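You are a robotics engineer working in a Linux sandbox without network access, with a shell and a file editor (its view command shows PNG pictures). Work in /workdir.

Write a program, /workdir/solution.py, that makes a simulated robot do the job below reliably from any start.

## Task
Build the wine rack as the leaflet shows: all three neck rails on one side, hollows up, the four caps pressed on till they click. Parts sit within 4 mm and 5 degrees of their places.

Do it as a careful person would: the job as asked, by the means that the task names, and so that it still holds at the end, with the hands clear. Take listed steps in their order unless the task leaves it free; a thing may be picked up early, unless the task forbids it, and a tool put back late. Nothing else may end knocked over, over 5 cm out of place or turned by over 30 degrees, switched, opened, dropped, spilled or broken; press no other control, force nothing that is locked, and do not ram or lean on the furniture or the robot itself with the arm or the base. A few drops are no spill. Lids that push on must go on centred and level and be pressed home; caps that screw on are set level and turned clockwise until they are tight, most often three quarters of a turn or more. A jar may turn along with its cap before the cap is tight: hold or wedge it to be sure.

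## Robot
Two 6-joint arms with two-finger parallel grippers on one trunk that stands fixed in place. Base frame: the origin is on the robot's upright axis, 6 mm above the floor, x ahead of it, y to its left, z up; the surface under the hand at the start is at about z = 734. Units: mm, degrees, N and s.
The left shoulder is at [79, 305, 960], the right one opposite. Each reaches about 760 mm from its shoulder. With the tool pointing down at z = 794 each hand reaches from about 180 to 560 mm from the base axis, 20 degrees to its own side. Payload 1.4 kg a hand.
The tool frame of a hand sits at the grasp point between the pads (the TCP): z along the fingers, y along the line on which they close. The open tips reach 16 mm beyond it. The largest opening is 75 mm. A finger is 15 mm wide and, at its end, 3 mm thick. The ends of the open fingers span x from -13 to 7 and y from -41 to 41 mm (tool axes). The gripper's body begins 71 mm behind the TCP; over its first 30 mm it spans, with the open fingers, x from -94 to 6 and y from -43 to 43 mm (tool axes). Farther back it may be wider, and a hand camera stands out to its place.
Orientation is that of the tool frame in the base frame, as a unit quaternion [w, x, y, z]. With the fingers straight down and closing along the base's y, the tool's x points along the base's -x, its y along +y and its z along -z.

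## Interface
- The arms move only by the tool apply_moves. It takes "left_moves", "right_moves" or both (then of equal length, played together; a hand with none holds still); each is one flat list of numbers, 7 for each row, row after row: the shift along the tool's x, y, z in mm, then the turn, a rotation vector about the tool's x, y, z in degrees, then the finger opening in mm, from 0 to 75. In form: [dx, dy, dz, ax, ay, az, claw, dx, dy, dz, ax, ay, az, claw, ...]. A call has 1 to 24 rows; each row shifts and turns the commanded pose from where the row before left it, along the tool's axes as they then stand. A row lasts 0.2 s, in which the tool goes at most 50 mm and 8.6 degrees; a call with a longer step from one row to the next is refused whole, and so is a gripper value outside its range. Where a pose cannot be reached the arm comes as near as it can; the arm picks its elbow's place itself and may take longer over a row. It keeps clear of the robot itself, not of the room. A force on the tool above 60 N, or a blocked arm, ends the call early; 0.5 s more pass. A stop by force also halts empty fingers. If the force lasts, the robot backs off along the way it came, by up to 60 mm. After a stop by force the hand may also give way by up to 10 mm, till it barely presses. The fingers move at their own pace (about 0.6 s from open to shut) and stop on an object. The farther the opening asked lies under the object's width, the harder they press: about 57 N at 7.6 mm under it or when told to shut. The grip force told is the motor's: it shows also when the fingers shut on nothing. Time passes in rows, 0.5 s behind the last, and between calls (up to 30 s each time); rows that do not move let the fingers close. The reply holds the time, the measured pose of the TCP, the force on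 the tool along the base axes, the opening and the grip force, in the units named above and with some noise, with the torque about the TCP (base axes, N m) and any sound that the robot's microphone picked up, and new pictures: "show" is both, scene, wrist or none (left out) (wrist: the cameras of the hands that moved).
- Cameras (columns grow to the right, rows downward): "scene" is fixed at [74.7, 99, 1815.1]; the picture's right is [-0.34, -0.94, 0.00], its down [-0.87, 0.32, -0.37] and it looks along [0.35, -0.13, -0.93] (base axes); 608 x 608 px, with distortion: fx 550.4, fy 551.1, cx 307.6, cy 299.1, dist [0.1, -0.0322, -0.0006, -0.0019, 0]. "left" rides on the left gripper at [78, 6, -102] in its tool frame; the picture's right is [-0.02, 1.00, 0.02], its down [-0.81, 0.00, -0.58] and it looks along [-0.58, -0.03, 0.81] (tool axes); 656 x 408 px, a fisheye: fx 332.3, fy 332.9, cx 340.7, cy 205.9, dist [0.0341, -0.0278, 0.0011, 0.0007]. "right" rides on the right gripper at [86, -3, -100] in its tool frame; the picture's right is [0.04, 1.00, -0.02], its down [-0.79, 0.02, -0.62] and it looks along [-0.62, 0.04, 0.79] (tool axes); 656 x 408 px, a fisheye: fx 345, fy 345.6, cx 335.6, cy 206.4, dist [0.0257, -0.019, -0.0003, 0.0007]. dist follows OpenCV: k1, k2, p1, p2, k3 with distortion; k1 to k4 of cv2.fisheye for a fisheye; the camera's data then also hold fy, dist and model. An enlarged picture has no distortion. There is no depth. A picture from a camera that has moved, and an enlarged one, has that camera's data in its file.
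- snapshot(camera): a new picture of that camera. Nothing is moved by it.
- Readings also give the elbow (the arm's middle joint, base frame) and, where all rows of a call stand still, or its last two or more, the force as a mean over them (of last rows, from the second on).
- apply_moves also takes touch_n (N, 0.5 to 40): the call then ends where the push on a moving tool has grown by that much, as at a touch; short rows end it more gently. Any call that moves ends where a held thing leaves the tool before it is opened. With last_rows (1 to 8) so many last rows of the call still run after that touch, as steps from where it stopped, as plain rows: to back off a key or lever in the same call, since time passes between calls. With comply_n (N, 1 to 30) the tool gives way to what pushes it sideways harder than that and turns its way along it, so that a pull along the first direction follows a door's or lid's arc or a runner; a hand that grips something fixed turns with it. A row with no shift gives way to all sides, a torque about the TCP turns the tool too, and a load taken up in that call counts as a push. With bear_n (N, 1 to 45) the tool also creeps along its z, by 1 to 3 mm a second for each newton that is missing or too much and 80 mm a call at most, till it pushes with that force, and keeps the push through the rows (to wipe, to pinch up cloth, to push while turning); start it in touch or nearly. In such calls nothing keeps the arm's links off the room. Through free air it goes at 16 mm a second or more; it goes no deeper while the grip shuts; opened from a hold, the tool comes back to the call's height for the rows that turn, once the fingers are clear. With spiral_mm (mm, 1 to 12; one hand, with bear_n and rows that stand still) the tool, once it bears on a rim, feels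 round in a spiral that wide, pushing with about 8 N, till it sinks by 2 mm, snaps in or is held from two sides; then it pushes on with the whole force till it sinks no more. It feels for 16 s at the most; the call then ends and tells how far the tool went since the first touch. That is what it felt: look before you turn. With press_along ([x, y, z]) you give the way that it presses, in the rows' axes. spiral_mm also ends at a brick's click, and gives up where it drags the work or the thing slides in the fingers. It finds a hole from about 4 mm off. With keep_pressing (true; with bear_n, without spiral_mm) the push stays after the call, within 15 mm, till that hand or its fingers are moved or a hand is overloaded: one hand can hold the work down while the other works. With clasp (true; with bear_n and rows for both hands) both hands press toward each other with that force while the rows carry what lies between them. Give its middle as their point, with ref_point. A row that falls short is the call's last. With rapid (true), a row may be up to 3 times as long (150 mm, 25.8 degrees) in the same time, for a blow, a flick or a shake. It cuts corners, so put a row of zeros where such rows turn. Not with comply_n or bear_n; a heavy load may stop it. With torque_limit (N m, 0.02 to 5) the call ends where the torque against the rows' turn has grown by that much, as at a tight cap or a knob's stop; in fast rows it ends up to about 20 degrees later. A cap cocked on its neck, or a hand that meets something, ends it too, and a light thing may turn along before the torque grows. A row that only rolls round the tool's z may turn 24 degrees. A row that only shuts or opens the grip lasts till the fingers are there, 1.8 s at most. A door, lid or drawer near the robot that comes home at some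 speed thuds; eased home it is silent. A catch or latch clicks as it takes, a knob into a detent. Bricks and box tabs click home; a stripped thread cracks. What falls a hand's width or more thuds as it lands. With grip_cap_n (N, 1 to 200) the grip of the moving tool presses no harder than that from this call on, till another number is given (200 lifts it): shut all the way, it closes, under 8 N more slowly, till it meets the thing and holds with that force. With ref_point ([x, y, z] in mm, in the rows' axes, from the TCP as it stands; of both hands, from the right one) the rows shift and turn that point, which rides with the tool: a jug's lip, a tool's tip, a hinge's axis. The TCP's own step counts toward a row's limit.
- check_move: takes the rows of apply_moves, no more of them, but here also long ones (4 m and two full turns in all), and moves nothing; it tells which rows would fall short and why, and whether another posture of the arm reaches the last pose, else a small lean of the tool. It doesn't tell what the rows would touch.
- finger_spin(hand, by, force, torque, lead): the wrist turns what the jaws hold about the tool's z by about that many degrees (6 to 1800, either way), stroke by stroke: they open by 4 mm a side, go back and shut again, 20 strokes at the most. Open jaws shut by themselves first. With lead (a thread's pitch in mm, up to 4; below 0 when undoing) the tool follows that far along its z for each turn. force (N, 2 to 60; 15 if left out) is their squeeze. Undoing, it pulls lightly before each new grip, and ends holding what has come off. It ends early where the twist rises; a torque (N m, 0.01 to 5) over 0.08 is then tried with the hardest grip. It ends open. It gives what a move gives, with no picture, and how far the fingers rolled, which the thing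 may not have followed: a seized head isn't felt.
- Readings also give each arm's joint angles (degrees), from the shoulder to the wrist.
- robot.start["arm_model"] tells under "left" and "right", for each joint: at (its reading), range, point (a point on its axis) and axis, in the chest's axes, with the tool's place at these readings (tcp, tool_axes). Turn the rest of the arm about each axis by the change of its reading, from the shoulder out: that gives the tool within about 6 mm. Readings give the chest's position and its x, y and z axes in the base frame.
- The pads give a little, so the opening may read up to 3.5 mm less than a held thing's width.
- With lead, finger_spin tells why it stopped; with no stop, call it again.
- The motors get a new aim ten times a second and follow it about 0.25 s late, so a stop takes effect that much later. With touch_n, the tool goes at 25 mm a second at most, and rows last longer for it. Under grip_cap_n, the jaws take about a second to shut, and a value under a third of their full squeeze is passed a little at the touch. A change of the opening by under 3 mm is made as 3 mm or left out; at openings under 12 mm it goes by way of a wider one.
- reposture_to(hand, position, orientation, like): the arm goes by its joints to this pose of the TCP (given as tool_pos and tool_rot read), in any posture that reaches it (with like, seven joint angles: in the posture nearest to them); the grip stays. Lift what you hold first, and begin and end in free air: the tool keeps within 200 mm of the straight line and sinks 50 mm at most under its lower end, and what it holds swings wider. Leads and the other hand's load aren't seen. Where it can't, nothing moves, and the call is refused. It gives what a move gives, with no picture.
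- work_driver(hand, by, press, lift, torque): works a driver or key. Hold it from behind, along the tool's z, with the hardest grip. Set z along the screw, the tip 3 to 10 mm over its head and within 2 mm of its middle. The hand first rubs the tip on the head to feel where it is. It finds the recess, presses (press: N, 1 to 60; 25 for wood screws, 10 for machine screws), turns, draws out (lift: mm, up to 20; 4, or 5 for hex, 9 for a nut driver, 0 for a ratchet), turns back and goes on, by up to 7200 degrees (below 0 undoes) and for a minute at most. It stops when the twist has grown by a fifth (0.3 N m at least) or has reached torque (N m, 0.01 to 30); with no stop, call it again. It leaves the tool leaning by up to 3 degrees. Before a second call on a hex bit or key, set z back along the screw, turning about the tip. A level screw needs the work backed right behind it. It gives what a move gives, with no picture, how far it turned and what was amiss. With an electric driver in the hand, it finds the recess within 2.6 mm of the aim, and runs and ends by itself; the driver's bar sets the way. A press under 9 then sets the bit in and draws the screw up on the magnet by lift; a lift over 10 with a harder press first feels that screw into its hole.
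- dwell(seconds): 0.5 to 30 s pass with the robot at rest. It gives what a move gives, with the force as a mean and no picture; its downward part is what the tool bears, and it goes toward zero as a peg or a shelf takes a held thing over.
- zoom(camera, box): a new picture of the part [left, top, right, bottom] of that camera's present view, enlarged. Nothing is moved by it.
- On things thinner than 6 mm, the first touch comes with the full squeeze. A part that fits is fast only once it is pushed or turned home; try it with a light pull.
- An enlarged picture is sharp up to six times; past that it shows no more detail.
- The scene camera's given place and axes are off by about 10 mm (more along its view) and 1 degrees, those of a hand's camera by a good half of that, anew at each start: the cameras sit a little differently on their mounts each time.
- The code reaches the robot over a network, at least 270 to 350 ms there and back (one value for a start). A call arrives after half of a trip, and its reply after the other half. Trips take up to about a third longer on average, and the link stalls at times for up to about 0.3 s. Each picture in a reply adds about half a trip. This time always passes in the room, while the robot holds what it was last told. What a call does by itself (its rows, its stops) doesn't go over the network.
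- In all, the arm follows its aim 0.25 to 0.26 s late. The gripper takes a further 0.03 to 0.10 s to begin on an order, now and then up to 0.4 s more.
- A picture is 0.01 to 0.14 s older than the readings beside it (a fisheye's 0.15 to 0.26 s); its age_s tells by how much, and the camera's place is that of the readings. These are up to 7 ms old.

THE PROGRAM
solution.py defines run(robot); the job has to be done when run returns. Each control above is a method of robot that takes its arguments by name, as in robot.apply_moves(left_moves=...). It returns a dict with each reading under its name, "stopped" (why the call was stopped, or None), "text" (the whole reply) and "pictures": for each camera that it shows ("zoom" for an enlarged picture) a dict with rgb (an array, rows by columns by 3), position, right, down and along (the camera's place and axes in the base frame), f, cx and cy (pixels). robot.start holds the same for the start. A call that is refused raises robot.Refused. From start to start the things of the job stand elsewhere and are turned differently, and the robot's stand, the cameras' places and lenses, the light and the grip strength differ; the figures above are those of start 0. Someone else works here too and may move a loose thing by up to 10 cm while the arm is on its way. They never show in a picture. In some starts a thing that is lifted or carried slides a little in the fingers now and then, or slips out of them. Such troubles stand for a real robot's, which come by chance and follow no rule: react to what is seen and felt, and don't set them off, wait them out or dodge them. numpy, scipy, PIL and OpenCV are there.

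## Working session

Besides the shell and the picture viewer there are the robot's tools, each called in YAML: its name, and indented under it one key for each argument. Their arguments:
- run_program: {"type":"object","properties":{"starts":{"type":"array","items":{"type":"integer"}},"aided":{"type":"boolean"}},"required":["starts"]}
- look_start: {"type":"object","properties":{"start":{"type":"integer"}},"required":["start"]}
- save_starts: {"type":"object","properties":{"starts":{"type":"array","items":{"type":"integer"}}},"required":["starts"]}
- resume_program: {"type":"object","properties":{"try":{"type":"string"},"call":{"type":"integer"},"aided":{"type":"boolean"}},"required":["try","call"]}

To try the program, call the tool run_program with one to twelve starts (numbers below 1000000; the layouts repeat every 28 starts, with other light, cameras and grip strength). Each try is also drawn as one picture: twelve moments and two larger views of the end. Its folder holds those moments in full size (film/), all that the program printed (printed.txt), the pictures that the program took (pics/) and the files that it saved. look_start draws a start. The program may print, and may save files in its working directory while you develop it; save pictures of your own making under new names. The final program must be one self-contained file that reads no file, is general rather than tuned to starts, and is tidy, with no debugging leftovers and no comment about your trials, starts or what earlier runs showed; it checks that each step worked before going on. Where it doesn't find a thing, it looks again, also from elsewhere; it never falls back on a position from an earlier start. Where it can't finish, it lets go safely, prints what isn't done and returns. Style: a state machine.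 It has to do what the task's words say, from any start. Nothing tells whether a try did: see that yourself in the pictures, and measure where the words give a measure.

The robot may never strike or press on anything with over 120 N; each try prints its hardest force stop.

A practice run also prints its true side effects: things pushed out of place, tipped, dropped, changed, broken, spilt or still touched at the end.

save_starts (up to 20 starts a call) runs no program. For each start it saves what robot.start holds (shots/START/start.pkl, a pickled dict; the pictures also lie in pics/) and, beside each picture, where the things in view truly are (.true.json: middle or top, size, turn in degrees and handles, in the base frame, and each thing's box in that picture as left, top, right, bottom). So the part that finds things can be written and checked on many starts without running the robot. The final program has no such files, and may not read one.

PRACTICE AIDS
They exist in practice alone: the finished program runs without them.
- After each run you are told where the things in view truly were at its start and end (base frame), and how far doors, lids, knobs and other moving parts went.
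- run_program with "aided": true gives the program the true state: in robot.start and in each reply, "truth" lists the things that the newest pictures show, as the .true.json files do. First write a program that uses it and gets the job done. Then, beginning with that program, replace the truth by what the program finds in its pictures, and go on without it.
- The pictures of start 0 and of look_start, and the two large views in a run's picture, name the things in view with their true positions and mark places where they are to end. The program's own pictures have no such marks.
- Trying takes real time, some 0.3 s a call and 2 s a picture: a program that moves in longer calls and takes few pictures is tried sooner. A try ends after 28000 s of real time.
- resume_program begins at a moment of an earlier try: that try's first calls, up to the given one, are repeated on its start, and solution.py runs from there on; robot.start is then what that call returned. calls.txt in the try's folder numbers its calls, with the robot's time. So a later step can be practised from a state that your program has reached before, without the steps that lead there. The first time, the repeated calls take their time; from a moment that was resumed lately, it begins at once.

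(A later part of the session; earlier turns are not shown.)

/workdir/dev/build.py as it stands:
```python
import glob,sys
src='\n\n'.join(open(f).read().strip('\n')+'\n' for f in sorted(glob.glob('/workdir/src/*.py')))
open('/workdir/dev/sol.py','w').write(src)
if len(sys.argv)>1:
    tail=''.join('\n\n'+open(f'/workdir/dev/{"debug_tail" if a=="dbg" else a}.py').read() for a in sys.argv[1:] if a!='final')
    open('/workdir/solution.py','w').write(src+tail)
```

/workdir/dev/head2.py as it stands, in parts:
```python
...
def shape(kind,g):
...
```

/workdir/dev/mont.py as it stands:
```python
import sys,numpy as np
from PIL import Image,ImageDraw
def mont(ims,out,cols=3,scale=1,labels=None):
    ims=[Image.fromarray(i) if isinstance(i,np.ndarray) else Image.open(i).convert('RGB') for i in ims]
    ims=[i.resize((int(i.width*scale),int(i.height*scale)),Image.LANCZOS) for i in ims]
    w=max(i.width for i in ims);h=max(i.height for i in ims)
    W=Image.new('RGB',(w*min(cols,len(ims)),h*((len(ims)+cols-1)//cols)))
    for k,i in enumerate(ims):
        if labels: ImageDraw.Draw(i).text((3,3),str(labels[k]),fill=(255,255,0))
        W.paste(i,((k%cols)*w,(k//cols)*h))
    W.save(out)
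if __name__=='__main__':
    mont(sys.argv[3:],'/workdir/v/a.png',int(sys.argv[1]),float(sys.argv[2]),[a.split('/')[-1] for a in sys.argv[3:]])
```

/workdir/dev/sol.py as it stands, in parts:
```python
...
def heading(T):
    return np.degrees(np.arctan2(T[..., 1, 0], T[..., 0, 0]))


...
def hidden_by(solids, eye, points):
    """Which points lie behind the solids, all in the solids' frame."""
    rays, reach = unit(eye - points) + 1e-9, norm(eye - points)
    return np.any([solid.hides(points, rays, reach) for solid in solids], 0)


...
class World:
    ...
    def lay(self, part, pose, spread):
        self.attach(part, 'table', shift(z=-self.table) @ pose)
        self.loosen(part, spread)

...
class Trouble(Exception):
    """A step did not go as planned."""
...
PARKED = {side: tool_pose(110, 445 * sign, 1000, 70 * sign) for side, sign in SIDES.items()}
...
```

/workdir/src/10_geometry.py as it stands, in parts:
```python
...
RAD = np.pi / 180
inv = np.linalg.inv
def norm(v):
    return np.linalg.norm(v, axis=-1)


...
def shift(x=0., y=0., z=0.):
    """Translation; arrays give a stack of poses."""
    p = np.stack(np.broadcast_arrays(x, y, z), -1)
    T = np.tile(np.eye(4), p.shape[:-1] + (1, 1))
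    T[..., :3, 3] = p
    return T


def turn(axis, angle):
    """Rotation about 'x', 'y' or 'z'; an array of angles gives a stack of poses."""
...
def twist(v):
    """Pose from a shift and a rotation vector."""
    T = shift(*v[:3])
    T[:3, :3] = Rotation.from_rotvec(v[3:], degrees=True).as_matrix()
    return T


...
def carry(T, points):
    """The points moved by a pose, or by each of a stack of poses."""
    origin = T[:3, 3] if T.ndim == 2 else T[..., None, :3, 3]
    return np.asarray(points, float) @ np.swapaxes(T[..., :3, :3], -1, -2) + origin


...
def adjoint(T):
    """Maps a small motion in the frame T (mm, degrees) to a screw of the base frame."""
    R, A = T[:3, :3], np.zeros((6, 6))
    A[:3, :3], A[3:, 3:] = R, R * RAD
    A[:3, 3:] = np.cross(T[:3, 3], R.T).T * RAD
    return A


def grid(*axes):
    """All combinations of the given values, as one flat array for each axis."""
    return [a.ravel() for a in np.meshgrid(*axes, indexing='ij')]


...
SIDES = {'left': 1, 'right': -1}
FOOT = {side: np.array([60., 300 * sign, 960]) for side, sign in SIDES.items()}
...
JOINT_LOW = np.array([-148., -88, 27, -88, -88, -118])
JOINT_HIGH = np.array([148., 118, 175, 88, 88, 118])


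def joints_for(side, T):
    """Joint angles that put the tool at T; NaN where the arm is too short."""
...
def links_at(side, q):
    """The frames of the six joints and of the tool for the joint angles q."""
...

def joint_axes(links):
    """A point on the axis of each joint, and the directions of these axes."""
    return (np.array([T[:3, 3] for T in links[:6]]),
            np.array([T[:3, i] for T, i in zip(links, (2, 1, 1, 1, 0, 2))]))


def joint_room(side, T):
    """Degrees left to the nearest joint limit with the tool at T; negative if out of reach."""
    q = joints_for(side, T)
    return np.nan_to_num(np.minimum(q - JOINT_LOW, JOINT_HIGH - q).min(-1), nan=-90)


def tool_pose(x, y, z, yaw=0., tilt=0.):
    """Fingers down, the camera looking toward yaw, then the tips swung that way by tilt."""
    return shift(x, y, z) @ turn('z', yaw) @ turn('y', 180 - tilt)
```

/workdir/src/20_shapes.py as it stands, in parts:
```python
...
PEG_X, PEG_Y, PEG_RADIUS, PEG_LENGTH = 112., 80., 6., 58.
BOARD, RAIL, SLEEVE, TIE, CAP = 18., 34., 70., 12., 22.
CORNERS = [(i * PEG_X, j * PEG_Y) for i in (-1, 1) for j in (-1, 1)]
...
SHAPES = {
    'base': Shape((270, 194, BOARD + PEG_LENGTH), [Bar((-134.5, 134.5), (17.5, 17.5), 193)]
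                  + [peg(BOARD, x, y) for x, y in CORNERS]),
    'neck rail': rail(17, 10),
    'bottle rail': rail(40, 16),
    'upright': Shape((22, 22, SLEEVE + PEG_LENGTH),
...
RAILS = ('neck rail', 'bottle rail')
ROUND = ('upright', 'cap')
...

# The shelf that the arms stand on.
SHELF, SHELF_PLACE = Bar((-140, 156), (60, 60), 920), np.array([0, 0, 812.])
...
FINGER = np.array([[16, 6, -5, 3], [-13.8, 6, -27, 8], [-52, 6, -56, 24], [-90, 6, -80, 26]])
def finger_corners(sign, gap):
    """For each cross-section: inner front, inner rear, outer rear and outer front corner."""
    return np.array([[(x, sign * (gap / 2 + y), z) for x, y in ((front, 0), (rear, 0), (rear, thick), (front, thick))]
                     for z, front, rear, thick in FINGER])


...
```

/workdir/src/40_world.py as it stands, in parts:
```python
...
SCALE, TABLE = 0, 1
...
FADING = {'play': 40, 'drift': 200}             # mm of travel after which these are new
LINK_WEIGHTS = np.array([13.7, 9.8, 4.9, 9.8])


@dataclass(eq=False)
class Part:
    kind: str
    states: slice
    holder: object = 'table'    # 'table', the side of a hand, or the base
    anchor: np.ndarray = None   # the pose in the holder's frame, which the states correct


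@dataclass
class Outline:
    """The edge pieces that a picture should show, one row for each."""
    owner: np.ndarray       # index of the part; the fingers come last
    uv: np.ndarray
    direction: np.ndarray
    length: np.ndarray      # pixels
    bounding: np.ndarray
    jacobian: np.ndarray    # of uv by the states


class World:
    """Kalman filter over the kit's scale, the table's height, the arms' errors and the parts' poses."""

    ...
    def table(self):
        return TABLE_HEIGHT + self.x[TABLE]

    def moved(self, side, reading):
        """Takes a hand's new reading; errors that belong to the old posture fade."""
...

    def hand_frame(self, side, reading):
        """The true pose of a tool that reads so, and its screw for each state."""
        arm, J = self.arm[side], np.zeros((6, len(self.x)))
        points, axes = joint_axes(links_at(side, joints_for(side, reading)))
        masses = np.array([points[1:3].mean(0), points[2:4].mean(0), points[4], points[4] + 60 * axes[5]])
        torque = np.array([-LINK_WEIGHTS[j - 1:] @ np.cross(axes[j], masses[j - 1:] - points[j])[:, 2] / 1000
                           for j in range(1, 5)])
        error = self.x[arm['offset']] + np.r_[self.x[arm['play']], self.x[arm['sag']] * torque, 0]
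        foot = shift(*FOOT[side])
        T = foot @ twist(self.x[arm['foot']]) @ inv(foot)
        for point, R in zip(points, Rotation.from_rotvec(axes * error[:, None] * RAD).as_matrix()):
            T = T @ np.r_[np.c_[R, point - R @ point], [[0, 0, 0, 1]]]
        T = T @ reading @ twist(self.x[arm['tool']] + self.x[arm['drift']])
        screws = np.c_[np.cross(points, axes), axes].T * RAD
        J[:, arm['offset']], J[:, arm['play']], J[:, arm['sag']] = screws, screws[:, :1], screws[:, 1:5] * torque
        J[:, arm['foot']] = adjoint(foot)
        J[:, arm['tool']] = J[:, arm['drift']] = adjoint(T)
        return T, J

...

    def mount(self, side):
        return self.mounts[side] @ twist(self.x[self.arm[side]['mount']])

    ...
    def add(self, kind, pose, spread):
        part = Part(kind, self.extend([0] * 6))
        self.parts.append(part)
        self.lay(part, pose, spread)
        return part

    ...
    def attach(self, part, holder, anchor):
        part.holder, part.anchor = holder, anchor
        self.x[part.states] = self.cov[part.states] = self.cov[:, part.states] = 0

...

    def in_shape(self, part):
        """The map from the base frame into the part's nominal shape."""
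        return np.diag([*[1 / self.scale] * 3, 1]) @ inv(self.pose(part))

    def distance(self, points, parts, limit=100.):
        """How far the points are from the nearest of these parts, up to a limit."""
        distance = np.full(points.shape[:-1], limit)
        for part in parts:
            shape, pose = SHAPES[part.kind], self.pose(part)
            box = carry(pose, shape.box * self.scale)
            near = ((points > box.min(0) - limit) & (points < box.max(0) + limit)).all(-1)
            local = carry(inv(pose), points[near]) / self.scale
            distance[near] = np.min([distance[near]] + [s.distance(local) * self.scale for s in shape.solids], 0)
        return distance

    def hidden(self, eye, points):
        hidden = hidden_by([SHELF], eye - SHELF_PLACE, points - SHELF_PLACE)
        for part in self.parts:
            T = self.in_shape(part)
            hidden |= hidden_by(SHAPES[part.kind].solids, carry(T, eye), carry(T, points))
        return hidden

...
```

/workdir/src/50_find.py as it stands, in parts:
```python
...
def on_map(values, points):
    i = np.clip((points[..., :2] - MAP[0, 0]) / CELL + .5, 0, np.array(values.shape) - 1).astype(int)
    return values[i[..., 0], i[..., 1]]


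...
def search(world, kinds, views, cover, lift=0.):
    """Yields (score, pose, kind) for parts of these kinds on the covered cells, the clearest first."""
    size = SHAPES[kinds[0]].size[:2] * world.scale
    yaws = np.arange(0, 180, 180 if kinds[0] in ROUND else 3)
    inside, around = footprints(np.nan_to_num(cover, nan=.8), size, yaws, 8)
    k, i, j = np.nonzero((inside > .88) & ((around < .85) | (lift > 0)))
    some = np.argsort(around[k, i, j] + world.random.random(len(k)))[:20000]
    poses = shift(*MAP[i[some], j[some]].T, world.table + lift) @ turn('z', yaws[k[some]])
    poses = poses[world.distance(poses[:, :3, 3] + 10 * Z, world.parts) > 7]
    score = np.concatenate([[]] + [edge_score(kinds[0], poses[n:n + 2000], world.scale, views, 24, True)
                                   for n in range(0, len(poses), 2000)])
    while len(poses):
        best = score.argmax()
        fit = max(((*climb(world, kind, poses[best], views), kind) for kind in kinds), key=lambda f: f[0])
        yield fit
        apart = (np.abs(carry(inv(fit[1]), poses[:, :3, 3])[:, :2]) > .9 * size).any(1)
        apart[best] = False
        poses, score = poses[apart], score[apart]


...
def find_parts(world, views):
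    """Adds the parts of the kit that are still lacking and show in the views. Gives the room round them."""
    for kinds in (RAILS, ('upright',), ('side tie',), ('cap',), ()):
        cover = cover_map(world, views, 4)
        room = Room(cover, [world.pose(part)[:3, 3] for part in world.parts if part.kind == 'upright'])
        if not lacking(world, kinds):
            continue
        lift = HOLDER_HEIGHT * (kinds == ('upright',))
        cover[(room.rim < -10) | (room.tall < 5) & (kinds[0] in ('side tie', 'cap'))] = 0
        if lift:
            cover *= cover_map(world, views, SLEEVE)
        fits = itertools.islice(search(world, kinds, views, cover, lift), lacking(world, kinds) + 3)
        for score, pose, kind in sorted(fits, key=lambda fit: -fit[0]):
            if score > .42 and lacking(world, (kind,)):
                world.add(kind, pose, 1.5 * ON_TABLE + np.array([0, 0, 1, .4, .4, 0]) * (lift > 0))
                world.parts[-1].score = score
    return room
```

```bash
cd /workdir
python - <<'E'
p='/workdir/src/10_geometry.py';s=open(p).read()
i=s.index('def joint_axes');j=s.index('def tool_pose')
s=s[:i]+'''def joint_axes(links):
    """A point on the axis of each joint, and the directions of these axes."""
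    return (np.array([T[..., :3, 3] for T in links[:6]]),
            np.array([T[..., :3, i] for T, i in zip(links, (2, 1, 1, 1, 0, 2))]))


def weight_torques(side, q):
    """What the arm's own weight puts on joints 2 to 5, in N m."""
    points, axes = joint_axes(links_at(side, q))
    masses = np.array([points[1:3].mean(0), points[2:4].mean(0), points[4], points[4] + 60 * axes[5]])
    levers = [np.cross(masses[j - 1:] - points[j], axes[j])[..., 2] / 1000 for j in range(1, 5)]
    return np.stack([np.tensordot(LINK_WEIGHTS[j:], lever, 1) for j, lever in enumerate(levers)], -1)


def joint_room(q):
    """Degrees left to the nearest joint limit; negative if out of reach."""
    return np.nan_to_num(np.minimum(q - JOINT_LOW, JOINT_HIGH - q).min(-1), nan=-90)


'''+s[j:]
s=s.replace("JOINT_HIGH = np.array([148., 118, 175, 88, 88, 118])\n","JOINT_HIGH = np.array([148., 118, 175, 88, 88, 118])\nLINK_WEIGHTS = np.array([13.7, 9.8, 4.9, 9.8])\n")
open(p,'w').write(s)
p='/workdir/src/40_world.py';s=open(p).read()
s=s.replace("LINK_WEIGHTS = np.array([13.7, 9.8, 4.9, 9.8])\n","")
i=s.index('    def hand_frame');j=s.index('    def mount(')
s=s[:i]+'''    def joint_errors(self, side, q):
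        arm, errors = self.arm[side], np.zeros_like(q)
        errors[..., :1], errors[..., 1:5] = self.x[arm['play']], self.x[arm['sag']] * weight_torques(side, q)
        return errors + self.x[arm['offset']]

    def arm_ends(self, side):
        """The errors of an arm's foot and of its tool, as poses."""
        arm, foot = self.arm[side], shift(*FOOT[side])
        return foot @ twist(self.x[arm['foot']]) @ inv(foot), twist(self.x[arm['tool']] + self.x[arm['drift']])

    def links(self, side, q):
        """Where the joints and the tool truly are when the joints read q."""
        foot, tool = self.arm_ends(side)
        links = [foot @ T for T in links_at(side, q + self.joint_errors(side, q))]
        return links[:6] + [links[6] @ tool]

    def joints(self, side, poses):
        """What the joints read when the tool is truly at these poses."""
        foot, tool = self.arm_ends(side)
        q = joints_for(side, inv(foot) @ poses @ inv(tool))
        return q - self.joint_errors(side, q - self.joint_errors(side, q))

    def hand_frame(self, side, reading):
        """The true pose of a tool that reads so, and its screw for each state."""
        arm, q, J = self.arm[side], joints_for(side, reading), np.zeros((6, len(self.x)))
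        links = self.links(side, q)
        points, axes = joint_axes(links)
        screws = np.c_[np.cross(points, axes), axes].T * RAD
        J[:, arm['offset']], J[:, arm['play']] = screws, screws[:, :1]
        J[:, arm['sag']] = screws[:, 1:5] * weight_torques(side, q)
        J[:, arm['foot']] = adjoint(shift(*FOOT[side]))
        J[:, arm['tool']] = J[:, arm['drift']] = adjoint(links[6])
        return links[6], J

    def hand(self, side):
        return self.hand_frame(side, self.readings[side])[0]

'''+s[j:]
i=s.index('    def distance(');j=s.index('    def hidden(')
s=s[:i]+'''    def things(self, but=None):
        """The kind and the pose of each part."""
        return [(part.kind, self.pose(part)) for part in self.parts if part is not but]

    def distance(self, points, things, limit=70.):
        """How far the points are from the nearest of these things, up to a limit."""
        flat = points.reshape(-1, 3)
        distance, (x, y, z) = np.full(len(flat), limit), flat.T.copy()
        for kind, pose in things:
            box = carry(pose, SHAPES[kind].box * self.scale)
            low, high = box.min(0) - limit, box.max(0) + limit
            near = np.flatnonzero((x > low[0]) & (x < high[0]) & (y > low[1]) & (y < high[1]) & (z < high[2]))
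            local = carry(inv(pose), flat[near]) / self.scale
            for solid in SHAPES[kind].solids:
                distance[near] = np.minimum(distance[near], solid.distance(local) * self.scale)
        return distance.reshape(points.shape[:-1])

'''+s[j:]
i=s.index('    def in_shape(');j=s.index('    def things(')
s=s[:i]+s[j:]
s=s.replace('''        for part in self.parts:
            T = self.in_shape(part)
            hidden |= hidden_by(SHAPES[part.kind].solids, carry(T, eye), carry(T, points))''','''        for kind, pose in self.things():
            hidden |= hidden_by(SHAPES[kind].solids, *(carry(inv(pose), p) / self.scale for p in (eye, points)))''')
open(p,'w').write(s)
p='/workdir/src/50_find.py';s=open(p).read()
s=s.replace("10 * Z, world.parts)","10 * Z, world.things())")
open(p,'w').write(s)
p='/workdir/src/20_shapes.py';s=open(p).read()
s=s.replace('''# The shelf that''','''
@dataclass(eq=False)
class Seat:
    """A place in the rack: its pose in the base's frame, and how far the pegs stand above that."""
    kind: str
    anchor: np.ndarray
    depth: float
    part: object = None


def leaflet():
    """The steps of the leaflet in their order, each a list of seats."""
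    steps, stub = [], PEG_LENGTH - RAIL
    for z in BOARD + (RAIL + SLEEVE) * np.arange(3):
        steps.append([Seat(kind, shift(0, y, z), PEG_LENGTH) for kind, y in zip(RAILS, (-PEG_Y, PEG_Y))])
        steps.append([Seat('upright', shift(x, y, z + RAIL), stub) for x, y in CORNERS])
    steps[-1] = [Seat('side tie', shift(x, 0, z + RAIL) @ turn('z', 90), stub) for x in (-PEG_X, PEG_X)]
    return steps + [[Seat('cap', shift(x, y, z + RAIL + TIE), stub - TIE) for x, y in CORNERS]]


# The shelf that''')
open(p,'w').write(s)
E
cat > src/60_plan.py <<'E'
# ---------------------------------------------------------------- planning

HOVER = 8.      # between a held part and what it is about to meet
NEVER = 1e3     # the cost of what can't be done

# How each kind is held: the height of the pinch on the part, the part's width there,
# how far from the fingertips it lies, and how far the part is lifted to be clear of its like.
HOLDS = {'neck rail': (20, 22, 13, 65), 'bottle rail': (20, 22, 13, 65), 'upright': (92, 12, 13, 145),
         'side tie': (7, 22, 6, 55), 'cap': (9, 26, 7, 55), 'base': (48, 12, 13, 55)}


def opening_for(kind, scale):
    return HOLDS[kind][1] * scale + 15


def grips_for(kind, scale, awkward=False):
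    """Poses of the tool in a part's frame, and what each costs. Awkward ones serve only to fetch it."""
    height, _, depth, _ = HOLDS[kind]
    ends = SHAPES[kind].size[0] / 2 - 35
    bar = awkward and kind not in ROUND
    tilt, lean, along = grid(np.arange(-25, 61, 5), [0, -8, 8, -16, 16, -24, 24, -32, 32, -40, 40][:11 if bar else 1],
                             [0, -ends, ends][:3 if bar else 1])
    grips = (shift(along * scale, 0, height * scale) @ turn('x', lean) @ tool_pose(0, 0, 0, 0, tilt)
             @ shift(.36 * depth - .5, 0, depth - FINGER[0, 0]))
    tips = np.concatenate([finger_corners(sign, opening_for(kind, scale))[0] for sign in (-1, 1)])
    grips[:, 2, 3] += np.maximum(0, 2.5 - carry(grips, tips)[..., 2].min(1))
    return grips, ((tilt - 10) / 30) ** 2 + np.abs(lean) * .5 + 5 * (along != 0)


def hand_balls(gap, mount):
    """Balls that fill the fingers, the gripper and the camera: x, y, z and radius in the tool frame."""
    balls = [(x, y, -86, 16) for x in (-78, -55, -32, -10) for y in (-28, 0, 28)]
    balls += [(-44, 0, z, 33) for z in (-115, -140, -166)]
    balls += [(*carry(mount, (0, 0, -10)), 23), (45, 0, -125, 18), (10, 0, -125, 18)]
    for z in (14.5, 9, 2, -6, -15, -26, -38, -52, -66):
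        front, rear, thick = (np.interp(-z, -FINGER[:, 0], FINGER[:, k]) for k in (1, 2, 3))
        balls += [(x, sign * (gap + thick) / 2, z, thick / 2)
                  for x in np.linspace(front - thick / 3, rear + thick / 3, 3) for sign in (-1, 1)]
    return np.array(balls)


def part_balls(kind, scale):
    """Balls that fill a part, in its own frame."""
    size = SHAPES[kind].size * scale
    radius = min(size) / 2
    x, y, z = grid(*(np.linspace(radius, length - radius, round(length / 20)) - length / 2 for length in size))
    return np.c_[x, y, z + size[2] / 2, np.full(len(x), max(radius, 11))]


@dataclass
class Errand:
    """One hand takes a part to a seat, or else to a spot on the table."""
    cost: float
    side: str
    part: Part
    grip: np.ndarray    # the tool in the part's frame
    goal: np.ndarray    # the part in the seat's frame, or over the table
    seat: Seat = None


class Planner:
    """Finds grips, spots and ways that the arms can reach without touching anything."""

    def __init__(self, world, room):
        self.world, self.room = world, room

    def body(self, side, q, gap, held=None):
        """The middles and radii of balls that fill an arm at each of the postures q."""
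        links, balls = self.world.links(side, q), hand_balls(gap, self.world.mount(side))
        if held:
            load = part_balls(held.kind, self.world.scale)
            load[:, :3] = carry(inv(self.world.hand(side)) @ self.world.pose(held), load[:, :3])
            balls = np.r_[balls, load]
        arm = np.concatenate([np.linspace(a[:, :3, 3], b[:, :3, 3], n, False, axis=1)
                              for a, b, n in zip(links[1:], links[2:], (5, 6, 2))], 1)
        return np.concatenate([carry(links[6], balls[:, :3]), arm], 1), np.r_[balls[:, 3], [42] * 13]

    def other_arm(self, side):
        other, = set(SIDES) - {side}
        return self.body(other, joints_for(other, self.world.readings[other])[None], 40)

    @staticmethod
    def apart(one, other):
        """The gap between two arms' bodies, judged by their large balls and their fingertips."""
        (a, r), (b, s) = ((points[:, (radii > 15) | (radii < 2)], radii[(radii > 15) | (radii < 2)])
                          for points, radii in (one, other))
        squares = (a ** 2).sum(2)[:, :, None] + (b ** 2).sum(2)[:, None] - 2 * a @ np.swapaxes(b, 1, 2)
        return (np.sqrt(squares) - r[:, None] - s).min((1, 2))

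    def clearance(self, side, q, gap, things, held=None):
        """For each posture: the least room round the arm. Fingertips may come close to the table."""
        points, radii = self.body(side, q, gap, held)
        height = points[..., 2] - self.world.table
        distance = np.min([self.world.distance(points, things), SHELF.distance(points - SHELF_PLACE),
                           height + 12 * (radii < 4), np.maximum(on_map(self.room.holder, points), height - 35),
                           on_map(self.room.tall, points) + np.minimum(.2 * height, 25)], 0)
        return np.minimum((distance - radii).min(1), self.apart((points, radii), self.other_arm(side)) - 15)

    def strain(self, side, tools, lift):
        """The joints at each tool pose and on the way up from it, and the cost of nearing their limits."""
        q = self.world.joints(side, shift(z=np.array([0, .3, 1]) * lift) @ tools[..., None, :, :])
        room = joint_room(q).min(-1)
        cost = (np.maximum(0, 14 - room) / 8) ** 2 + (q[..., 0, 4] / 40) ** 2 + (q[..., 0, 5] / 120) ** 2
        return q, np.where(room > 3, cost, NEVER)

    def access(self, side, kind, poses, grips, things, lift=None):
        """For each pose of a part and each grip: the cost of getting there, and the part's best turn."""
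        turns = turn('z', np.arange(0, 360, 180 if kind in (*RAILS, 'side tie') else 20))
        q, cost = self.strain(side, poses[:, None, None] @ turns @ grips[:, None], lift or HOLDS[kind][3])
        reached = cost < NEVER
        if reached.any():
            room = self.clearance(side, q[reached].reshape(-1, 6), opening_for(kind, self.world.scale), things)
            room = room.reshape(-1, 3).min(1)
            cost[reached] += np.where(room > 2, (np.maximum(0, 14 - room) / 6) ** 2, NEVER)
        return cost.min(2), turns[cost.argmin(2)]

    def seat_pose(self, seat, base=None):
        anchor = seat.anchor.copy()
        anchor[:3, 3] *= self.world.scale
        return (self.world.pose(self.world.parts[0]) if base is None else base) @ anchor

    def seat_lift(self, seat):
        return seat.depth * self.world.scale + HOVER + 6

    def placing(self, side, seat, grips):
        poses = self.seat_pose(seat)[None]
        cost, turns = self.access(side, seat.kind, poses, grips, self.world.things(), self.seat_lift(seat))
        return cost[0], turns[0]

    def picking(self, side, part, grips):
        cost, turns = self.access(side, part.kind, self.world.pose(part)[None], grips, self.world.things(but=part))
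        return cost[0], turns[0]

    def direct(self, parts, seat):
        """For each part, the best errand that takes it straight to the seat."""
        grips, price = grips_for(seat.kind, self.world.scale)
        errands = []
        for side in SIDES:
            place, ends = self.placing(side, seat, grips)
            fit = np.flatnonzero(place < NEVER)
            for part in parts if len(fit) else ():
                pick, starts = self.picking(side, part, grips[fit])
                cost = pick + (place + price)[fit]
                i = cost.argmin()
                errands.append(Errand(cost[i], side, part, starts[i] @ grips[fit[i]], ends[fit[i]] @ inv(starts[i]), seat))
        return [errand for errand in errands if errand.cost < NEVER]

    def spots(self, kind, things, count):
        """Poses on the table with room round them for a part."""
        x, y, yaw = self.world.random.uniform((210, -480, 0), (560, 620, 180), (3000, 3)).T
        poses = shift(x, y, self.world.table) @ turn('z', yaw)
        points = carry(poses, part_balls(kind, self.world.scale)[:, :3])
        room = np.min([self.world.distance(points, things)]
                      + [on_map(values, points) for values in (self.room.rim + 10, self.room.holder, self.room.tall)], 0)
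        return poses[room.min(1) > 40][:count]

    def detour(self, part, seats, base=None, ghosts=()):
        """The best errand to a spot from which the part can go on to one of the seats; None if there is none."""
        kind, things = part.kind, self.world.things(but=part)
        spots = self.spots(kind, things + list(ghosts), 40 if kind in ROUND else 120)
        grips, price = (values[::2] for values in grips_for(kind, self.world.scale))
        onward = np.full(len(spots), NEVER)
        for side in SIDES:
            poses = np.array([self.seat_pose(seat, base) for seat in seats])
            place = price + self.access(side, kind, poses, grips, things, self.seat_lift(seats[0]))[0].min(0)
            fit = np.argsort(place)[:3]
            pick = self.access(side, kind, spots, grips[fit], things + list(ghosts))[0]
            onward = np.minimum(onward, (pick + place[fit]).min(1))
        best = np.argsort(onward)[:30]
        spots, onward, errands = spots[best], onward[best], []
        grips, price = grips_for(kind, self.world.scale, awkward=True)
        for side in SIDES if len(spots) else ():
            pick, starts = self.picking(side, part, grips)
            fit = np.argsort(pick + price)[:6]
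            put, ends = self.access(side, kind, spots, grips[fit], things)
            cost = put + (pick + price)[fit] + onward[:, None]
            i, j = np.unravel_index(cost.argmin(), cost.shape)
            start = starts[fit[j]]
            goal = shift(z=-self.world.table) @ spots[i] @ ends[i, j] @ inv(start)
            errands.append(Errand(cost[i, j], side, part, start @ grips[fit[j]], goal))
        return min((errand for errand in errands if errand.cost < NEVER), key=lambda e: e.cost, default=None)

    def way(self, side, goal, gap, held=None):
        """Postures between which the joints can go straight, from here to a pose of the tool."""
        world, things = self.world, self.world.things(but=held)
        ends = np.array([world.hand(side), goal])
        raised = world.joints(side, shift(z=np.arange(0, 250, 35))[:, None] @ ends)
        if not np.isfinite(raised[0]).all():
            raise Trouble('a pose is out of reach')
        radius, z, tilt, share, roll = world.random.uniform((150, 830, 0, -.2, -.3), (500, 1150, 60, 1.2, 1.3), (150, 5)).T
        extra = joints_for(side, tool_pose(FOOT[side][0] + radius, FOOT[side][1], z, 0, tilt))
        extra[:, [0, 5]] = raised[0, 0, [0, 5]] + np.c_[share, roll] * (raised[0, 1] - raised[0, 0])[[0, 5]]
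        nodes = np.r_[raised.reshape(-1, 6)[2:], extra]
        nodes = np.r_[raised[0], nodes[joint_room(nodes) > 3]]
        tight = self.clearance(side, raised[0], gap, things, held) - 1.5

        def free(q):
            away = norm((q[:, None] - raised[0]) * JOINT_TRAVEL)
            return self.clearance(side, q, gap, things, held) > np.minimum((tight + .1 * away).min(1), 20)

        nodes = nodes[free(nodes) | (np.arange(len(nodes)) < 2)]
        lengths = norm((nodes[:, None] - nodes) * JOINT_TRAVEL) + 30
        checked = set()
        for _ in range(600):
            before = dijkstra(lengths, indices=1, return_predecessors=True)[1]
            if before[0] < 0:
                break
            path = [0]
            while path[-1] != 1:
                path.append(before[path[-1]])
            for i, j in set(zip(path, path[1:])) - checked:
                checked.add((i, j))
                if not free(np.linspace(nodes[i], nodes[j], int(lengths[i, j] / 12) + 1)[1:-1]).all():
                    lengths[i, j] = lengths[j, i] = np.inf
            if np.isfinite(lengths[path[:-1], path[1:]]).all():
                return nodes[path]
        raise Trouble('there is no clear way for the arm')
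E
cat >> src/10_geometry.py <<'E'
E
sed -i 's/^LINK_WEIGHTS = .*/&\nJOINT_TRAVEL = np.array([7, 7, 6, 4, 3, 2])     # about how many mm a degree of each joint moves the hand/' src/10_geometry.py
cd dev && python build.py && cat > t13.py <<'E'
from tools import *
# base value map
w,room=pickle.load(open('world2.pkl','rb'));w.x[:]=0;w.x[SCALE]=.04;w.x[TABLE]=8
pl=Planner(w,room);S=leaflet()
for yaw in (0,30,60,90,120,150):
    xs,ys=np.arange(300,481,30),np.arange(-60,321,40)
    x,y=grid(xs,ys);B=shift(x,y,w.table)@turn('z',yaw);tot=0;tr=0
    for seat in S[4]+S[5]+S[6]:
        g,price=grips_for(seat.kind,w.scale);g,price=g[5:12 if 'rail' in seat.kind else 13],price[5:12 if 'rail' in seat.kind else 13]
        turns=turn('z',np.arange(0,360,20 if seat.kind=='cap' else 180))
        c=[(pl.strain(h,pl.seat_pose(seat,B)[:,None,None]@turns@g[:,None],pl.seat_lift(seat))[1].min(2)+price).min(1) for h in SIDES]
        tot=tot+np.min(c,0);tr=tr+(c[0]>=NEVER)*('rail' in seat.kind)
    print('yaw',yaw,ys)
    for i,xx in enumerate(xs): print(xx,' '.join('  . ' if t>=NEVER else f'{t:3.0f}'+' *#'[k] for t,k in zip(tot.reshape(len(xs),-1)[i],tr.reshape(len(xs),-1)[i])))
E
python t13.py
```

```text
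yaw 0 [-60 -20  20  60 100 140 180 220 260 300]
300   .    .    .    .    .    .    .    .    .    . 
330   .    .    .    .    .    .    .    .    .    . 
360   .    .    .    .    .    .    .    .    .    . 
390   .    .    .    .    .    .    .    .    .    . 
420   .    .    .    .    .    .    .    .    .    . 
450   .    .    .    .    .    .    .    .    .    . 
480   .    .    .    .    .    .    .    .    .    . 
yaw 30 [-60 -20  20  60 100 140 180 220 260 300]
300   3#   3#   4#   .    .    .    .    9    .    . 
330   3#   3#   4#   .    .    .    .    8    .    . 
360   5#   .    .    .    6*   .    .    8    .    . 
390   .    .    .    .    .    .    .    .    .    . 
420   .    .    .    .    .    .    .    .    .    . 
450   .    .    .    .    .    .    .    .    .    . 
480   .    .    .    .    .    .    .    .    .    . 
yaw 60 [-60 -20  20  60 100 140 180 220 260 300]
300   .    3#   3#   3#   3#   .    .    .    .    . 
330   .    3#   3#   3#   .    .    .    .    .    . 
360   .    4#   4#   .    .    .    .    .    .    . 
390   .    .    .    .    .    .    .    .    .    . 
420   .    .    .    .    .    .    .    .    .    . 
450   .    .    .    .    .    .    .    .    .    . 
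480   .    .    .    .    .    .    .    .    .    . 
yaw 90 [-60 -20  20  60 100 140 180 220 260 300]
300   .    .    .    .    .    .    .    .    .    . 
330   .    .    .    .    .    .    .    .    .    . 
360   .    .    .    .    .    .    .    .    .    . 
390   .    .    .    .    .    .    .    .    .    . 
420   .    .    .    .    .    .    .    .    .    . 
450   .    .    .    .    .    .    .    .    .    . 
480   .    .    .    .    .    .    .    .    .    . 
yaw 120 [-60 -20  20  60 100 140 180 220 260 300]
300   3    3    3    .    .    .    7   10    .    . 
330   3    3    3    .    6    5    6    8    .    . 
360   .    4    4    .    5    5    .    8    .    . 
390   .    .    .    .    .    .    .    .    .    . 
420   .    .    .    .    .    .    .    .    .    . 
450   .    .    .    .    .    .    .    .    .    . 
480   .    .    .    .    .    .    .    .    .    . 
yaw 150 [-60 -20  20  60 100 140 180 220 260 300]
300   .    4    3    3    4    .    .    .    .    . 
330   .    4    3    3    4    .    .    .    .    . 
360   .    .    .    5    .    .    .    .    .    . 
390   .    .    .    .    .    .    .    .    .    . 
420   .    .    .    .    .    .    .    .    .    . 
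450   .    .    .    .    .    .    .    .    .    . 
480   .    .    .    .    .    .    .    .    .    . 
```

```bash
cd /workdir/dev && cat > t13.py <<'E'
from tools import *
w,room=pickle.load(open('world2.pkl','rb'));w.x[:]=0;w.x[SCALE]=.04;w.x[TABLE]=8
pl=Planner(w,room);S=leaflet()
def G(kind,leans):
    tilt,along,lean=grid(np.arange(-35,31 if 'rail' in kind else 36,5),[0] if kind=='cap' else [0,-45,45],leans if kind=='side tie' else [0])
    h,_,d,_=HOLDS[kind]
    return shift(along,0,h+2)@turn('x',lean)@tool_pose(0,0,0,0,tilt)@shift(.36*d-.5,0,d-16),((tilt-5)/35)**2+(along!=0)+abs(lean)*.3
xs,ys=np.arange(300,481,30),np.arange(-60,321,40)
for yaw in (0,30,60,90,120,150):
  rows=[str(x) for x in xs]
  for leans in([0],[0,-12,12]):
    x,y=grid(xs,ys);B=shift(x,y,w.table)@turn('z',yaw);tot=0;tr=0;why=np.array([' ']*len(x))
    for seat in S[5]+S[4]+S[6]:
        g,price=G(seat.kind,leans)
        turns=turn('z',np.arange(0,360,20 if seat.kind=='cap' else 180))
        c=[(pl.strain(h,pl.seat_pose(seat,B)[:,None,None]@turns@g[:,None],pl.seat_lift(seat)-4)[1].min(2)+price).min(1) for h in SIDES]
        tot=tot+np.min(c,0);tr=tr+(c[0]>=NEVER)*('rail' in seat.kind);why[np.min(c,0)>=NEVER]=seat.kind.split()[-1][0]
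    for i,xx in enumerate(xs): rows[i]+=' | '+''.join(f' {c} ' if t>=NEVER else f'{t:2.0f}'+' *#'[k] for t,k,c in zip(*(a.reshape(len(xs),-1)[i] for a in(tot,tr,why))))
  print('yaw',yaw,ys);print('\n'.join(rows))
st,_=load('009_start28');print([j['range'] for j in st['arm_model']['left']['joints']] if 'joints' in st['arm_model']['left'] else st['arm_model']['left'])
E
python t13.py
```

```text
yaw 0 [-60 -20  20  60 100 140 180 220 260 300]
300 |  7* 7  7  7  7  8  9  t  t  t  |  7* 7  7  7  7  8  9 10 15  t 
330 |  7* 8  8  7  8  8  t  t  t  t  |  7* 8  8  7  8  8  9 10 15  t 
360 |  9* 8  8  9 10  t  t  t  t  t  |  9* 8  8  9  9  9 10 11 16  t 
390 |  c  t  t  c  c  t  t  t  t  t  |  c 11*11* c  c 10 12 15  t  t 
420 |  c  c  c  c  c  c  t  t  t  t  |  c  c  c  c  c  c 15  t  t  t 
450 |  c  c  c  c  c  c  c  c  c  t  |  c  c  c  c  c  c  c  c  c  t 
480 |  c  c  c  c  c  c  c  c  c  c  |  c  c  c  c  c  c  c  c  c  c 
yaw 30 [-60 -20  20  60 100 140 180 220 260 300]
300 |  3# 3# 4# 5* 6* 6  7  9 10 11  |  3# 3# 4# 5* 6* 6  7  9 10 11 
330 |  4# 4# 4* 6* 6* 7  7  7  8 10  |  4# 4# 4* 6* 6* 7  7  7  8 10 
360 |  4# 5# c  6* 6* 6  8  7  8 10  |  4# 5# c  6* 6* 6  8  7  8 10 
390 |  c  c  c  c  8* 7  8  8  8 10  |  c  c  c  c  8* 7  8  8  8  9 
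420 |  c  c  c  c  c  c 12 10  9  t  |  c  c  c  c  c  c 12 10  9 10 
450 |  c  c  c  c  c  c  c  c  c  c  |  c  c  c  c  c  c  c  c  c  c 
480 |  c  c  c  c  c  c  c  c  c  c  |  c  c  c  c  c  c  c  c  c  c 
yaw 60 [-60 -20  20  60 100 140 180 220 260 300]
300 |  5* 4* 3* 3* 3# 5# r  r  r 10  |  5* 4* 3* 3* 3# 5# r  r  r 10 
330 |  5* 4* 3* 3# 5# 6# r  r 11  9  |  5* 4* 3* 3# 5# 6# r  r 11  9 
360 |  c  4* 4* 4# 5# r  r  r  r  9  |  c  4* 4* 4# 5# r  r  r  r  9 
390 |  c  c  5# 5# r  r  r  r  r  9  |  c  c  5# 5# r  r  r  r  r  9 
420 |  c  c  c  c  r  r  r  r  r 10  |  c  c  c  c  r  r  r  r  r 10 
450 |  c  c  c  c  c  c  c  r  r  c  |  c  c  c  c  c  c  c  r  r  c 
480 |  c  c  c  c  c  c  c  c  c  c  |  c  c  c  c  c  c  c  c  c  c 
yaw 90 [-60 -20  20  60 100 140 180 220 260 300]
300 |  6* 7* 7  6  7  8  9  r  r  r  |  6* 7* 7  6  7  8  9  r  r  r 
330 |  7* 7* 7  7  7  9 10  r  r  r  |  7* 7* 7  7  7  9 10  r  r  r 
360 |  7* 8  8  7  8 10  r  r  r  r  |  7* 8  8  7  8 10  r  r  r  r 
390 |  9* 8* 8  9  r  r  r  r  r  r  |  9* 8* 8  9  r  r  r  r  r  r 
420 |  r  r  r  r  c  c  r  r  r  r  |  r  r  r  r  c  c  r  r  r  r 
450 |  c  r  r  c  c  c  c  r  r  r  |  c  r  r  c  c  c  c  r  r  r 
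480 |  c  c  c  c  c  c  c  c  c  r  |  c  c  c  c  c  c  c  c  c  r 
yaw 120 [-60 -20  20  60 100 140 180 220 260 300]
300 |  3  3  4  5  6  6  7  8 10 10  |  3  3  4  5  6  6  7  8 10 10 
330 |  3  3  4  5  6  5  5  7  8  9  |  3  3  4  5  6  5  5  7  8  9 
360 |  4  4  4  c  5  5  6  7  8  9  |  4  4  4  c  5  5  6  7  8  9 
390 |  5  5  c  c  c  6  7  9  8  9  |  5  5  c  c  c  6  7  9  8  9 
420 |  c  c  c  c  c  c  c 11  8 10  |  c  c  c  c  c  c  c 11  8 10 
450 |  c  c  c  c  c  c  c  c  c  c  |  c  c  c  c  c  c  c  c  c  c 
480 |  c  c  c  c  c  c  c  c  c  c  |  c  c  c  c  c  c  c  c  c  c 
yaw 150 [-60 -20  20  60 100 140 180 220 260 300]
300 |  5  4  3  3  4  5  7  t  t 11  |  5  4  3  3  4  5  7 15 12 11 
330 |  6  4  4  4  4  6  t  t  t 10  |  6  4  4  4  4  6 11 14 11 10 
360 |  6  c  5  4  5  7  t  t  t 10  |  6  c  5  4  5  7 16 13 11 10 
390 |  c  c  c  c  6  t  t  t  t 10  |  c  c  c  c  6 11  t 13 11  9 
420 |  c  c  c  c  c  c  t  t  t  t  |  c  c  c  c  c  c  t 14 12 10 
450 |  c  c  c  c  c  c  c  c  c  c  |  c  c  c  c  c  c  c  c  c  c 
480 |  c  c  c  c  c  c  c  c  c  c  |  c  c  c  c  c  c  c  c  c  c 
{'at': [-13.3, 6.66, 0.0, 102.32, 71.14, 90.58, -13.16], 'range': [[-148.0, 173.0], [-88.0, 118.0], [0.0, 0.0], [2.0, 175.0], [-88.0, 88.0], [2.0, 178.0], [-118.0, 118.0]], 'point': [[60.0, 300.0, -40.9], [79.5, 304.6, 0.0], [79.5, 304.6, 0.0], [109.3, 311.6, 262.2], [353.7, 369.4, 239.3], [392.0, 378.5, 165.2], [353.4, 369.7, 130.0]], 'axis': [[0.0, 0.0, -1.0], [-0.23, 0.9732, 0.0], [0.0, 0.0, 0.0], [-0.23, 0.9732, 0.0], [-0.23, 0.9732, 0.0], [0.9732, 0.23, -0.0021], [0.0044, -0.0094, 0.9999]], 'slides': [False, False, False, False, False, False, False], 'tcp': [308.9, 370.9, -0.8], 'tool_axes': [[-1.0, -0.0024, 0.0044], [-0.0024, 1.0, 0.0094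], [-0.0044, 0.0094, -0.9999]]}
```

```bash
cd /workdir && python - <<'E'
p='/workdir/src/60_plan.py';s=open(p).read()
i=s.index("    ends = SHAPES[kind].size[0] / 2 - 35");j=s.index("    grips = (shift(along")
s=s[:i]+'''    leans, places = [0], [0, -45, 45] if kind == 'side tie' else [0]
    if awkward and kind not in ROUND:
        leans, places = np.arange(-40, 41, 8), (SHAPES[kind].size[0] / 2 - 35) * np.array([0, -1, 1])
    tilt, lean, along = grid(np.arange(-35, 61 if kind in ('upright', 'base') else 41, 5), leans, places)
'''+s[j:]
s=s.replace("return grips, ((tilt - 10) / 30) ** 2 + np.abs(lean) * .5 + 5 * (along != 0)","return grips, ((tilt - 10) / 30) ** 2 + np.abs(lean) / 2 + np.abs(along) / 20")
s=s.replace("np.where(room > 3, cost, NEVER)","np.where(room > 2, cost, NEVER)").replace("+ HOVER + 6","+ HOVER + 3").replace("joint_room(nodes) > 3","joint_room(nodes) > 1")
s=s.replace('''    def way(self''','''    def stand_cost(self, bases, seats):
        """How hard the seats are to reach for each pose of the base, with a little for changing hands."""
        cost = np.zeros(len(bases))
        for seat in seats:
            grips, price = grips_for(seat.kind, self.world.scale)
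            costs = []
            for side in SIDES:
                balls = hand_balls(40, self.world.mount(side))
                low = (carry(grips, balls[:, :3])[..., 2] - balls[:, 3])[:, balls[:, 3] > 10].min(1)
                usable = np.flatnonzero(low > (RAIL + 8 if seat.kind in RAILS else 10))
                usable = usable[-1:5:-2] if seat.kind in ROUND else usable[np.r_[0, -1:-len(usable):-3]]
                tools = self.seat_pose(seat, bases[cost < NEVER])[:, None, None] @ turns_of(seat.kind) @ grips[usable, None]
                changes = (side == 'left') != (seat.kind in RAILS)
                costs.append((self.strain(side, tools, self.seat_lift(seat))[1].min(2) + price[usable]).min(1) + changes)
            cost[cost < NEVER] += np.min(costs, 0)
        return cost

    def base_move(self, seats):
        """Where the base should stand to have the seats in reach, and how to get it there; None to leave it."""
        world, base = self.world, self.world.parts[0]
        start = world.pose(base)
        moves = world.random.uniform((290, -100, -50), (470, 330, 50), (4000, 3)) - (*start[:2, 3], 0)
        moves[0] = 0
        x, y, yaw = np.moveaxis(np.linspace(0, moves, 7, axis=1), 2, 0)
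        sweeps = shift(x, y) @ start @ turn('z', yaw)
        plan = np.transpose(grid(np.linspace(-.5, .5, 7), np.linspace(-.5, .5, 5), [0])) * SHAPES['base'].size
        points = carry(sweeps[:, 1:], plan * world.scale)
        room = np.minimum(on_map(self.room.holder, points), on_map(self.room.tall, points)).min(2)
        overhang = np.maximum(0, -on_map(self.room.rim, points[:, -1]).min(1))
        possible = (room > np.linspace(6, 25, 6)).all(1) & (overhang < 25) & (points[:, -1, :, 0].min(1) > 195)
        possible[0] = True
        sweeps, cost = sweeps[possible][:600], (overhang / 8 + norm(moves * (.01, .01, .04)) + 4 * moves.any(1))[possible][:600]
        met = np.array([SHAPES['base'].solids[0].distance(
            carry(inv(sweeps[:, 1:]) @ world.pose(part), part_balls(part.kind, world.scale)[:, :3]) / world.scale
        ).min((1, 2)) < 21 for part in world.parts[1:]])
        met[:, 0] = False
        cost += 3 * met.sum(0) + self.stand_cost(sweeps[:, -1], seats)
        print('stand',len(sweeps),cost[0].round(1),np.sort(cost)[[0,5,20]])
        for i in itertools.takewhile(lambda i: i > 0 and cost[i] < NEVER, np.argsort(cost)[:40]):
            blockers = list(itertools.compress(world.parts[1:], met[:, i]))
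            things = [(part.kind, world.pose(part)) for part in world.parts[1:] if part not in blockers]
            grips = self.two_hands(sweeps[i, ::2], things)
            if grips:
                return BaseMove(sweeps[i], blockers, grips)
        return None

    def two_hands(self, sweep, things):
        """For each hand a grip on a peg of the base that serves all along the sweep; None if there is none."""
        grips, price = (values[7::2] for values in grips_for('base', self.world.scale))
        pegs = shift(*np.transpose(CORNERS) * self.world.scale)
        grips = (pegs[:, None, None] @ turns_of('base')[:, None] @ grips).reshape(-1, 4, 4)
        options = []
        for side in SIDES:
            q, cost = self.strain(side, sweep @ grips[:, None], HOLDS['base'][3])
            cost = cost.max(1) + np.resize(price, len(cost))
            for i, pose in enumerate(sweep):
                fit = np.flatnonzero(cost < NEVER)
                cost[fit] += NEVER * (self.clearance(side, q[fit, i, 0], 40, things + [('base', pose)]) < 10)
            options.append([(cost[i], grips[i], self.body(side, q[i, :, ::2].reshape(-1, 6), 40))
                            for i in np.flatnonzero(cost < NEVER)])
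        for left, right in sorted(itertools.product(*options), key=lambda pair: pair[0][0] + pair[1][0])[:3000]:
            if self.apart(left[2], right[2]) > 30:
                return {'left': left[1], 'right': right[1]}
        return None

    def way(self''')
s=s.replace('''        turns = turn('z', np.arange(0, 360, 180 if kind in (*RAILS, 'side tie') else 20))
''','''        turns = turns_of(kind)
''')
s=s.replace('''def hand_balls''','''def turns_of(kind):
    """The turns about its upright axis that leave a part, or a peg of the base, the same to the fingers."""
    return turn('z', np.arange(0, 360, 180 if kind in (*RAILS, 'side tie') else 20))


def hand_balls''')
s=s.replace('''class Planner:''','''@dataclass
class BaseMove:
    """Both hands slide the base through the poses of a sweep, once the blockers are out of its way."""
    sweep: np.ndarray
    blockers: list
    grips: dict


class Planner:''')
open(p,'w').write(s)
E
cd dev && python build.py && cat > t14.py <<'E'
from tools import *
def tiltof(g): return round(np.degrees(np.arcsin(np.clip(-g[2,0],-1,1)))),round(np.degrees(np.arcsin(g[2,1]))),round(g[0,3])
for n in map(int,sys.argv[1:]):
  try:
    w,room=pickle.load(open(f'world{n}.pkl','rb'));pl=Planner(w,room);S=leaflet();t=time.time();log=[]
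    for h in SIDES: w.moved(h,PARKED[h])
    def sethand(h,T): w.readings[h]=links_at(h,w.joints(h,T))[6]
    def do(e,lift):
        other,=set(SIDES)-{e.side}
        if norm(w.readings[other][:3,3]-PARKED[other][:3,3])>30: pl.way(other,w.hand_frame(other,PARKED[other])[0],40);w.readings[other]=PARKED[other]
        k=e.part.kind;T=w.pose(e.part)@e.grip;o=opening_for(k,w.scale)
        a=pl.way(e.side,shift(z=55)@T,o);sethand(e.side,shift(z=HOLDS[k][3])@T);w.attach(e.part,e.side,inv(e.grip))
        goal=(pl.seat_pose(e.seat) if e.seat else shift(z=w.table))@e.goal
        b=pl.way(e.side,shift(z=lift)@goal@e.grip,o-15,e.part);sethand(e.side,shift(z=lift)@goal@e.grip)
        if e.seat: w.attach(e.part,w.parts[0],e.seat.anchor@e.goal);e.seat.part=e.part
        else: w.lay(e.part,goal,0)
        log.append(f"{'' if e.seat else '~'}{k[0]}{e.side[0].upper()}{e.cost:.0f}:{tiltof(e.grip)[0] if e.seat else tiltof(e.grip)}")
    m=pl.base_move(S[4]+S[5]+S[6]);B=w.pose(w.parts[0]);log.append(f'{time.time()-t:.0f}s')
    allseats=sum(S,[])
    if m:
        log.append(f'move {B[:2,3].round()} {heading(B)%180:.0f} -> {m.sweep[-1][:2,3].round()} {heading(m.sweep[-1])%180:.0f} {[b.kind for b in m.blockers]}');B=m.sweep[-1]
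    ghosts=[(s.kind,pl.seat_pose(s,B)) for s in allseats]
    if m:
        for p in m.blockers: do(pl.detour(p,[s for s in allseats if s.kind==p.kind],B,ghosts+[('base',T) for T in m.sweep]),HOLDS[p.kind][3])
        w.lay(w.parts[0],B,0)
    for p in w.parts:
        if p.kind in('cap','side tie'):
            g=grips_for(p.kind,w.scale)[0]
            if min(pl.access(h,p.kind,w.pose(p)[None],g,w.things(p)+ghosts)[0].min() for h in SIDES)>6:
                do(pl.detour(p,[s for s in allseats if s.kind==p.kind],B,ghosts),HOLDS[p.kind][3])
    log.append('|')
    for step in S:
        for seat in sorted(step,key=lambda s:-pl.seat_pose(s)[0,3]):
            for tries in range(3):
                loose=sorted([p for p in w.parts if p.kind==seat.kind and p.holder=='table'],key=lambda p:norm(w.pose(p)[:2,3]-B[:2,3]))
                E=pl.direct(loose,seat)
                if E: do(min(E,key=lambda e:e.cost+loose.index(e.part)),pl.seat_lift(seat));break
                e=next(filter(None,(pl.detour(p,[seat]) for p in loose)));do(e,HOLDS[seat.kind][3])
            else: log.append('FAIL')
    print(n,round(time.time()-t),' '.join(log),flush=True)
  except Exception as ex:
    import traceback
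    print(n,' '.join(log),'EXC',repr(ex),[f.lineno for f in traceback.extract_tb(ex.__traceback__)],flush=True)
E
timeout 550 python -u t14.py 0 2 4 6 8 12 17 23 > /tmp/o0 2>&1 & timeout 550 python -u t14.py 1 3 5 7 9 14 19 26 > /tmp/o1 2>&1; wait; cat /tmp/o0 /tmp/o1
```

```text
stand 600 1000.0 [14.21 15.56 17.29]
0  EXC ValueError('The truth value of an array with more than one element is ambiguous. Use a.any() or a.all()') [18, 1174, 1194]
stand 600 1000.0 [20.38 21.55 23.87]
2  EXC ValueError('The truth value of an array with more than one element is ambiguous. Use a.any() or a.all()') [18, 1174, 1194]
stand 600 1007.5 [18.45 19.79 22.35]
4  EXC ValueError('The truth value of an array with more than one element is ambiguous. Use a.any() or a.all()') [18, 1174, 1194]
stand 600 1004.7 [13.42 14.08 15.9 ]
6  EXC ValueError('The truth value of an array with more than one element is ambiguous. Use a.any() or a.all()') [18, 1174, 1194]
stand 600 1000.0 [  26.82 1004.51 1007.67]
8  EXC ValueError('The truth value of an array with more than one element is ambiguous. Use a.any() or a.all()') [18, 1174, 1194]
stand 600 1003.4 [16.77 17.37 18.7 ]
12  EXC ValueError('The truth value of an array with more than one element is ambiguous. Use a.any() or a.all()') [18, 1174, 1194]
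stand 600 1000.0 [19.73 20.18 22.22]
17  EXC ValueError('The truth value of an array with more than one element is ambiguous. Use a.any() or a.all()') [18, 1174, 1194]
stand 600 1000.0 [  31.56   46.11 1011.04]
23  EXC ValueError('The truth value of an array with more than one element is ambiguous. Use a.any() or a.all()') [18, 1174, 1194]
stand 419 1000.0 [22.76 23.72 24.97]
1  EXC ValueError('The truth value of an array with more than one element is ambiguous. Use a.any() or a.all()') [18, 1174, 1194]
stand 600 1000.0 [14.81 15.11 16.44]
3  EXC ValueError('The truth value of an array with more than one element is ambiguous. Use a.any() or a.all()') [18, 1174, 1194]
stand 600 1000.0 [22.11 23.78 44.52]
5  EXC ValueError('The truth value of an array with more than one element is ambiguous. Use a.any() or a.all()') [18, 1174, 1194]
stand 600 1000.0 [1000.03 1013.7  1014.17]
7 0s | EXC StopIteration() [38]
stand 600 1003.2 [21.51 22.94 27.02]
9  EXC ValueError('The truth value of an array with more than one element is ambiguous. Use a.any() or a.all()') [18, 1174, 1194]
stand 569 1000.0 [19.63 19.81 20.26]
14  EXC ValueError('The truth value of an array with more than one element is ambiguous. Use a.any() or a.all()') [18, 1174, 1194]
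stand 264 1000.0 [24.2  28.32 34.26]
19  EXC ValueError('The truth value of an array with more than one element is ambiguous. Use a.any() or a.all()') [18, 1174, 1194]
stand 600 1000.0 [18.6  20.86 24.02]
26  EXC ValueError('The truth value of an array with more than one element is ambiguous. Use a.any() or a.all()') [18, 1174, 1194]
```

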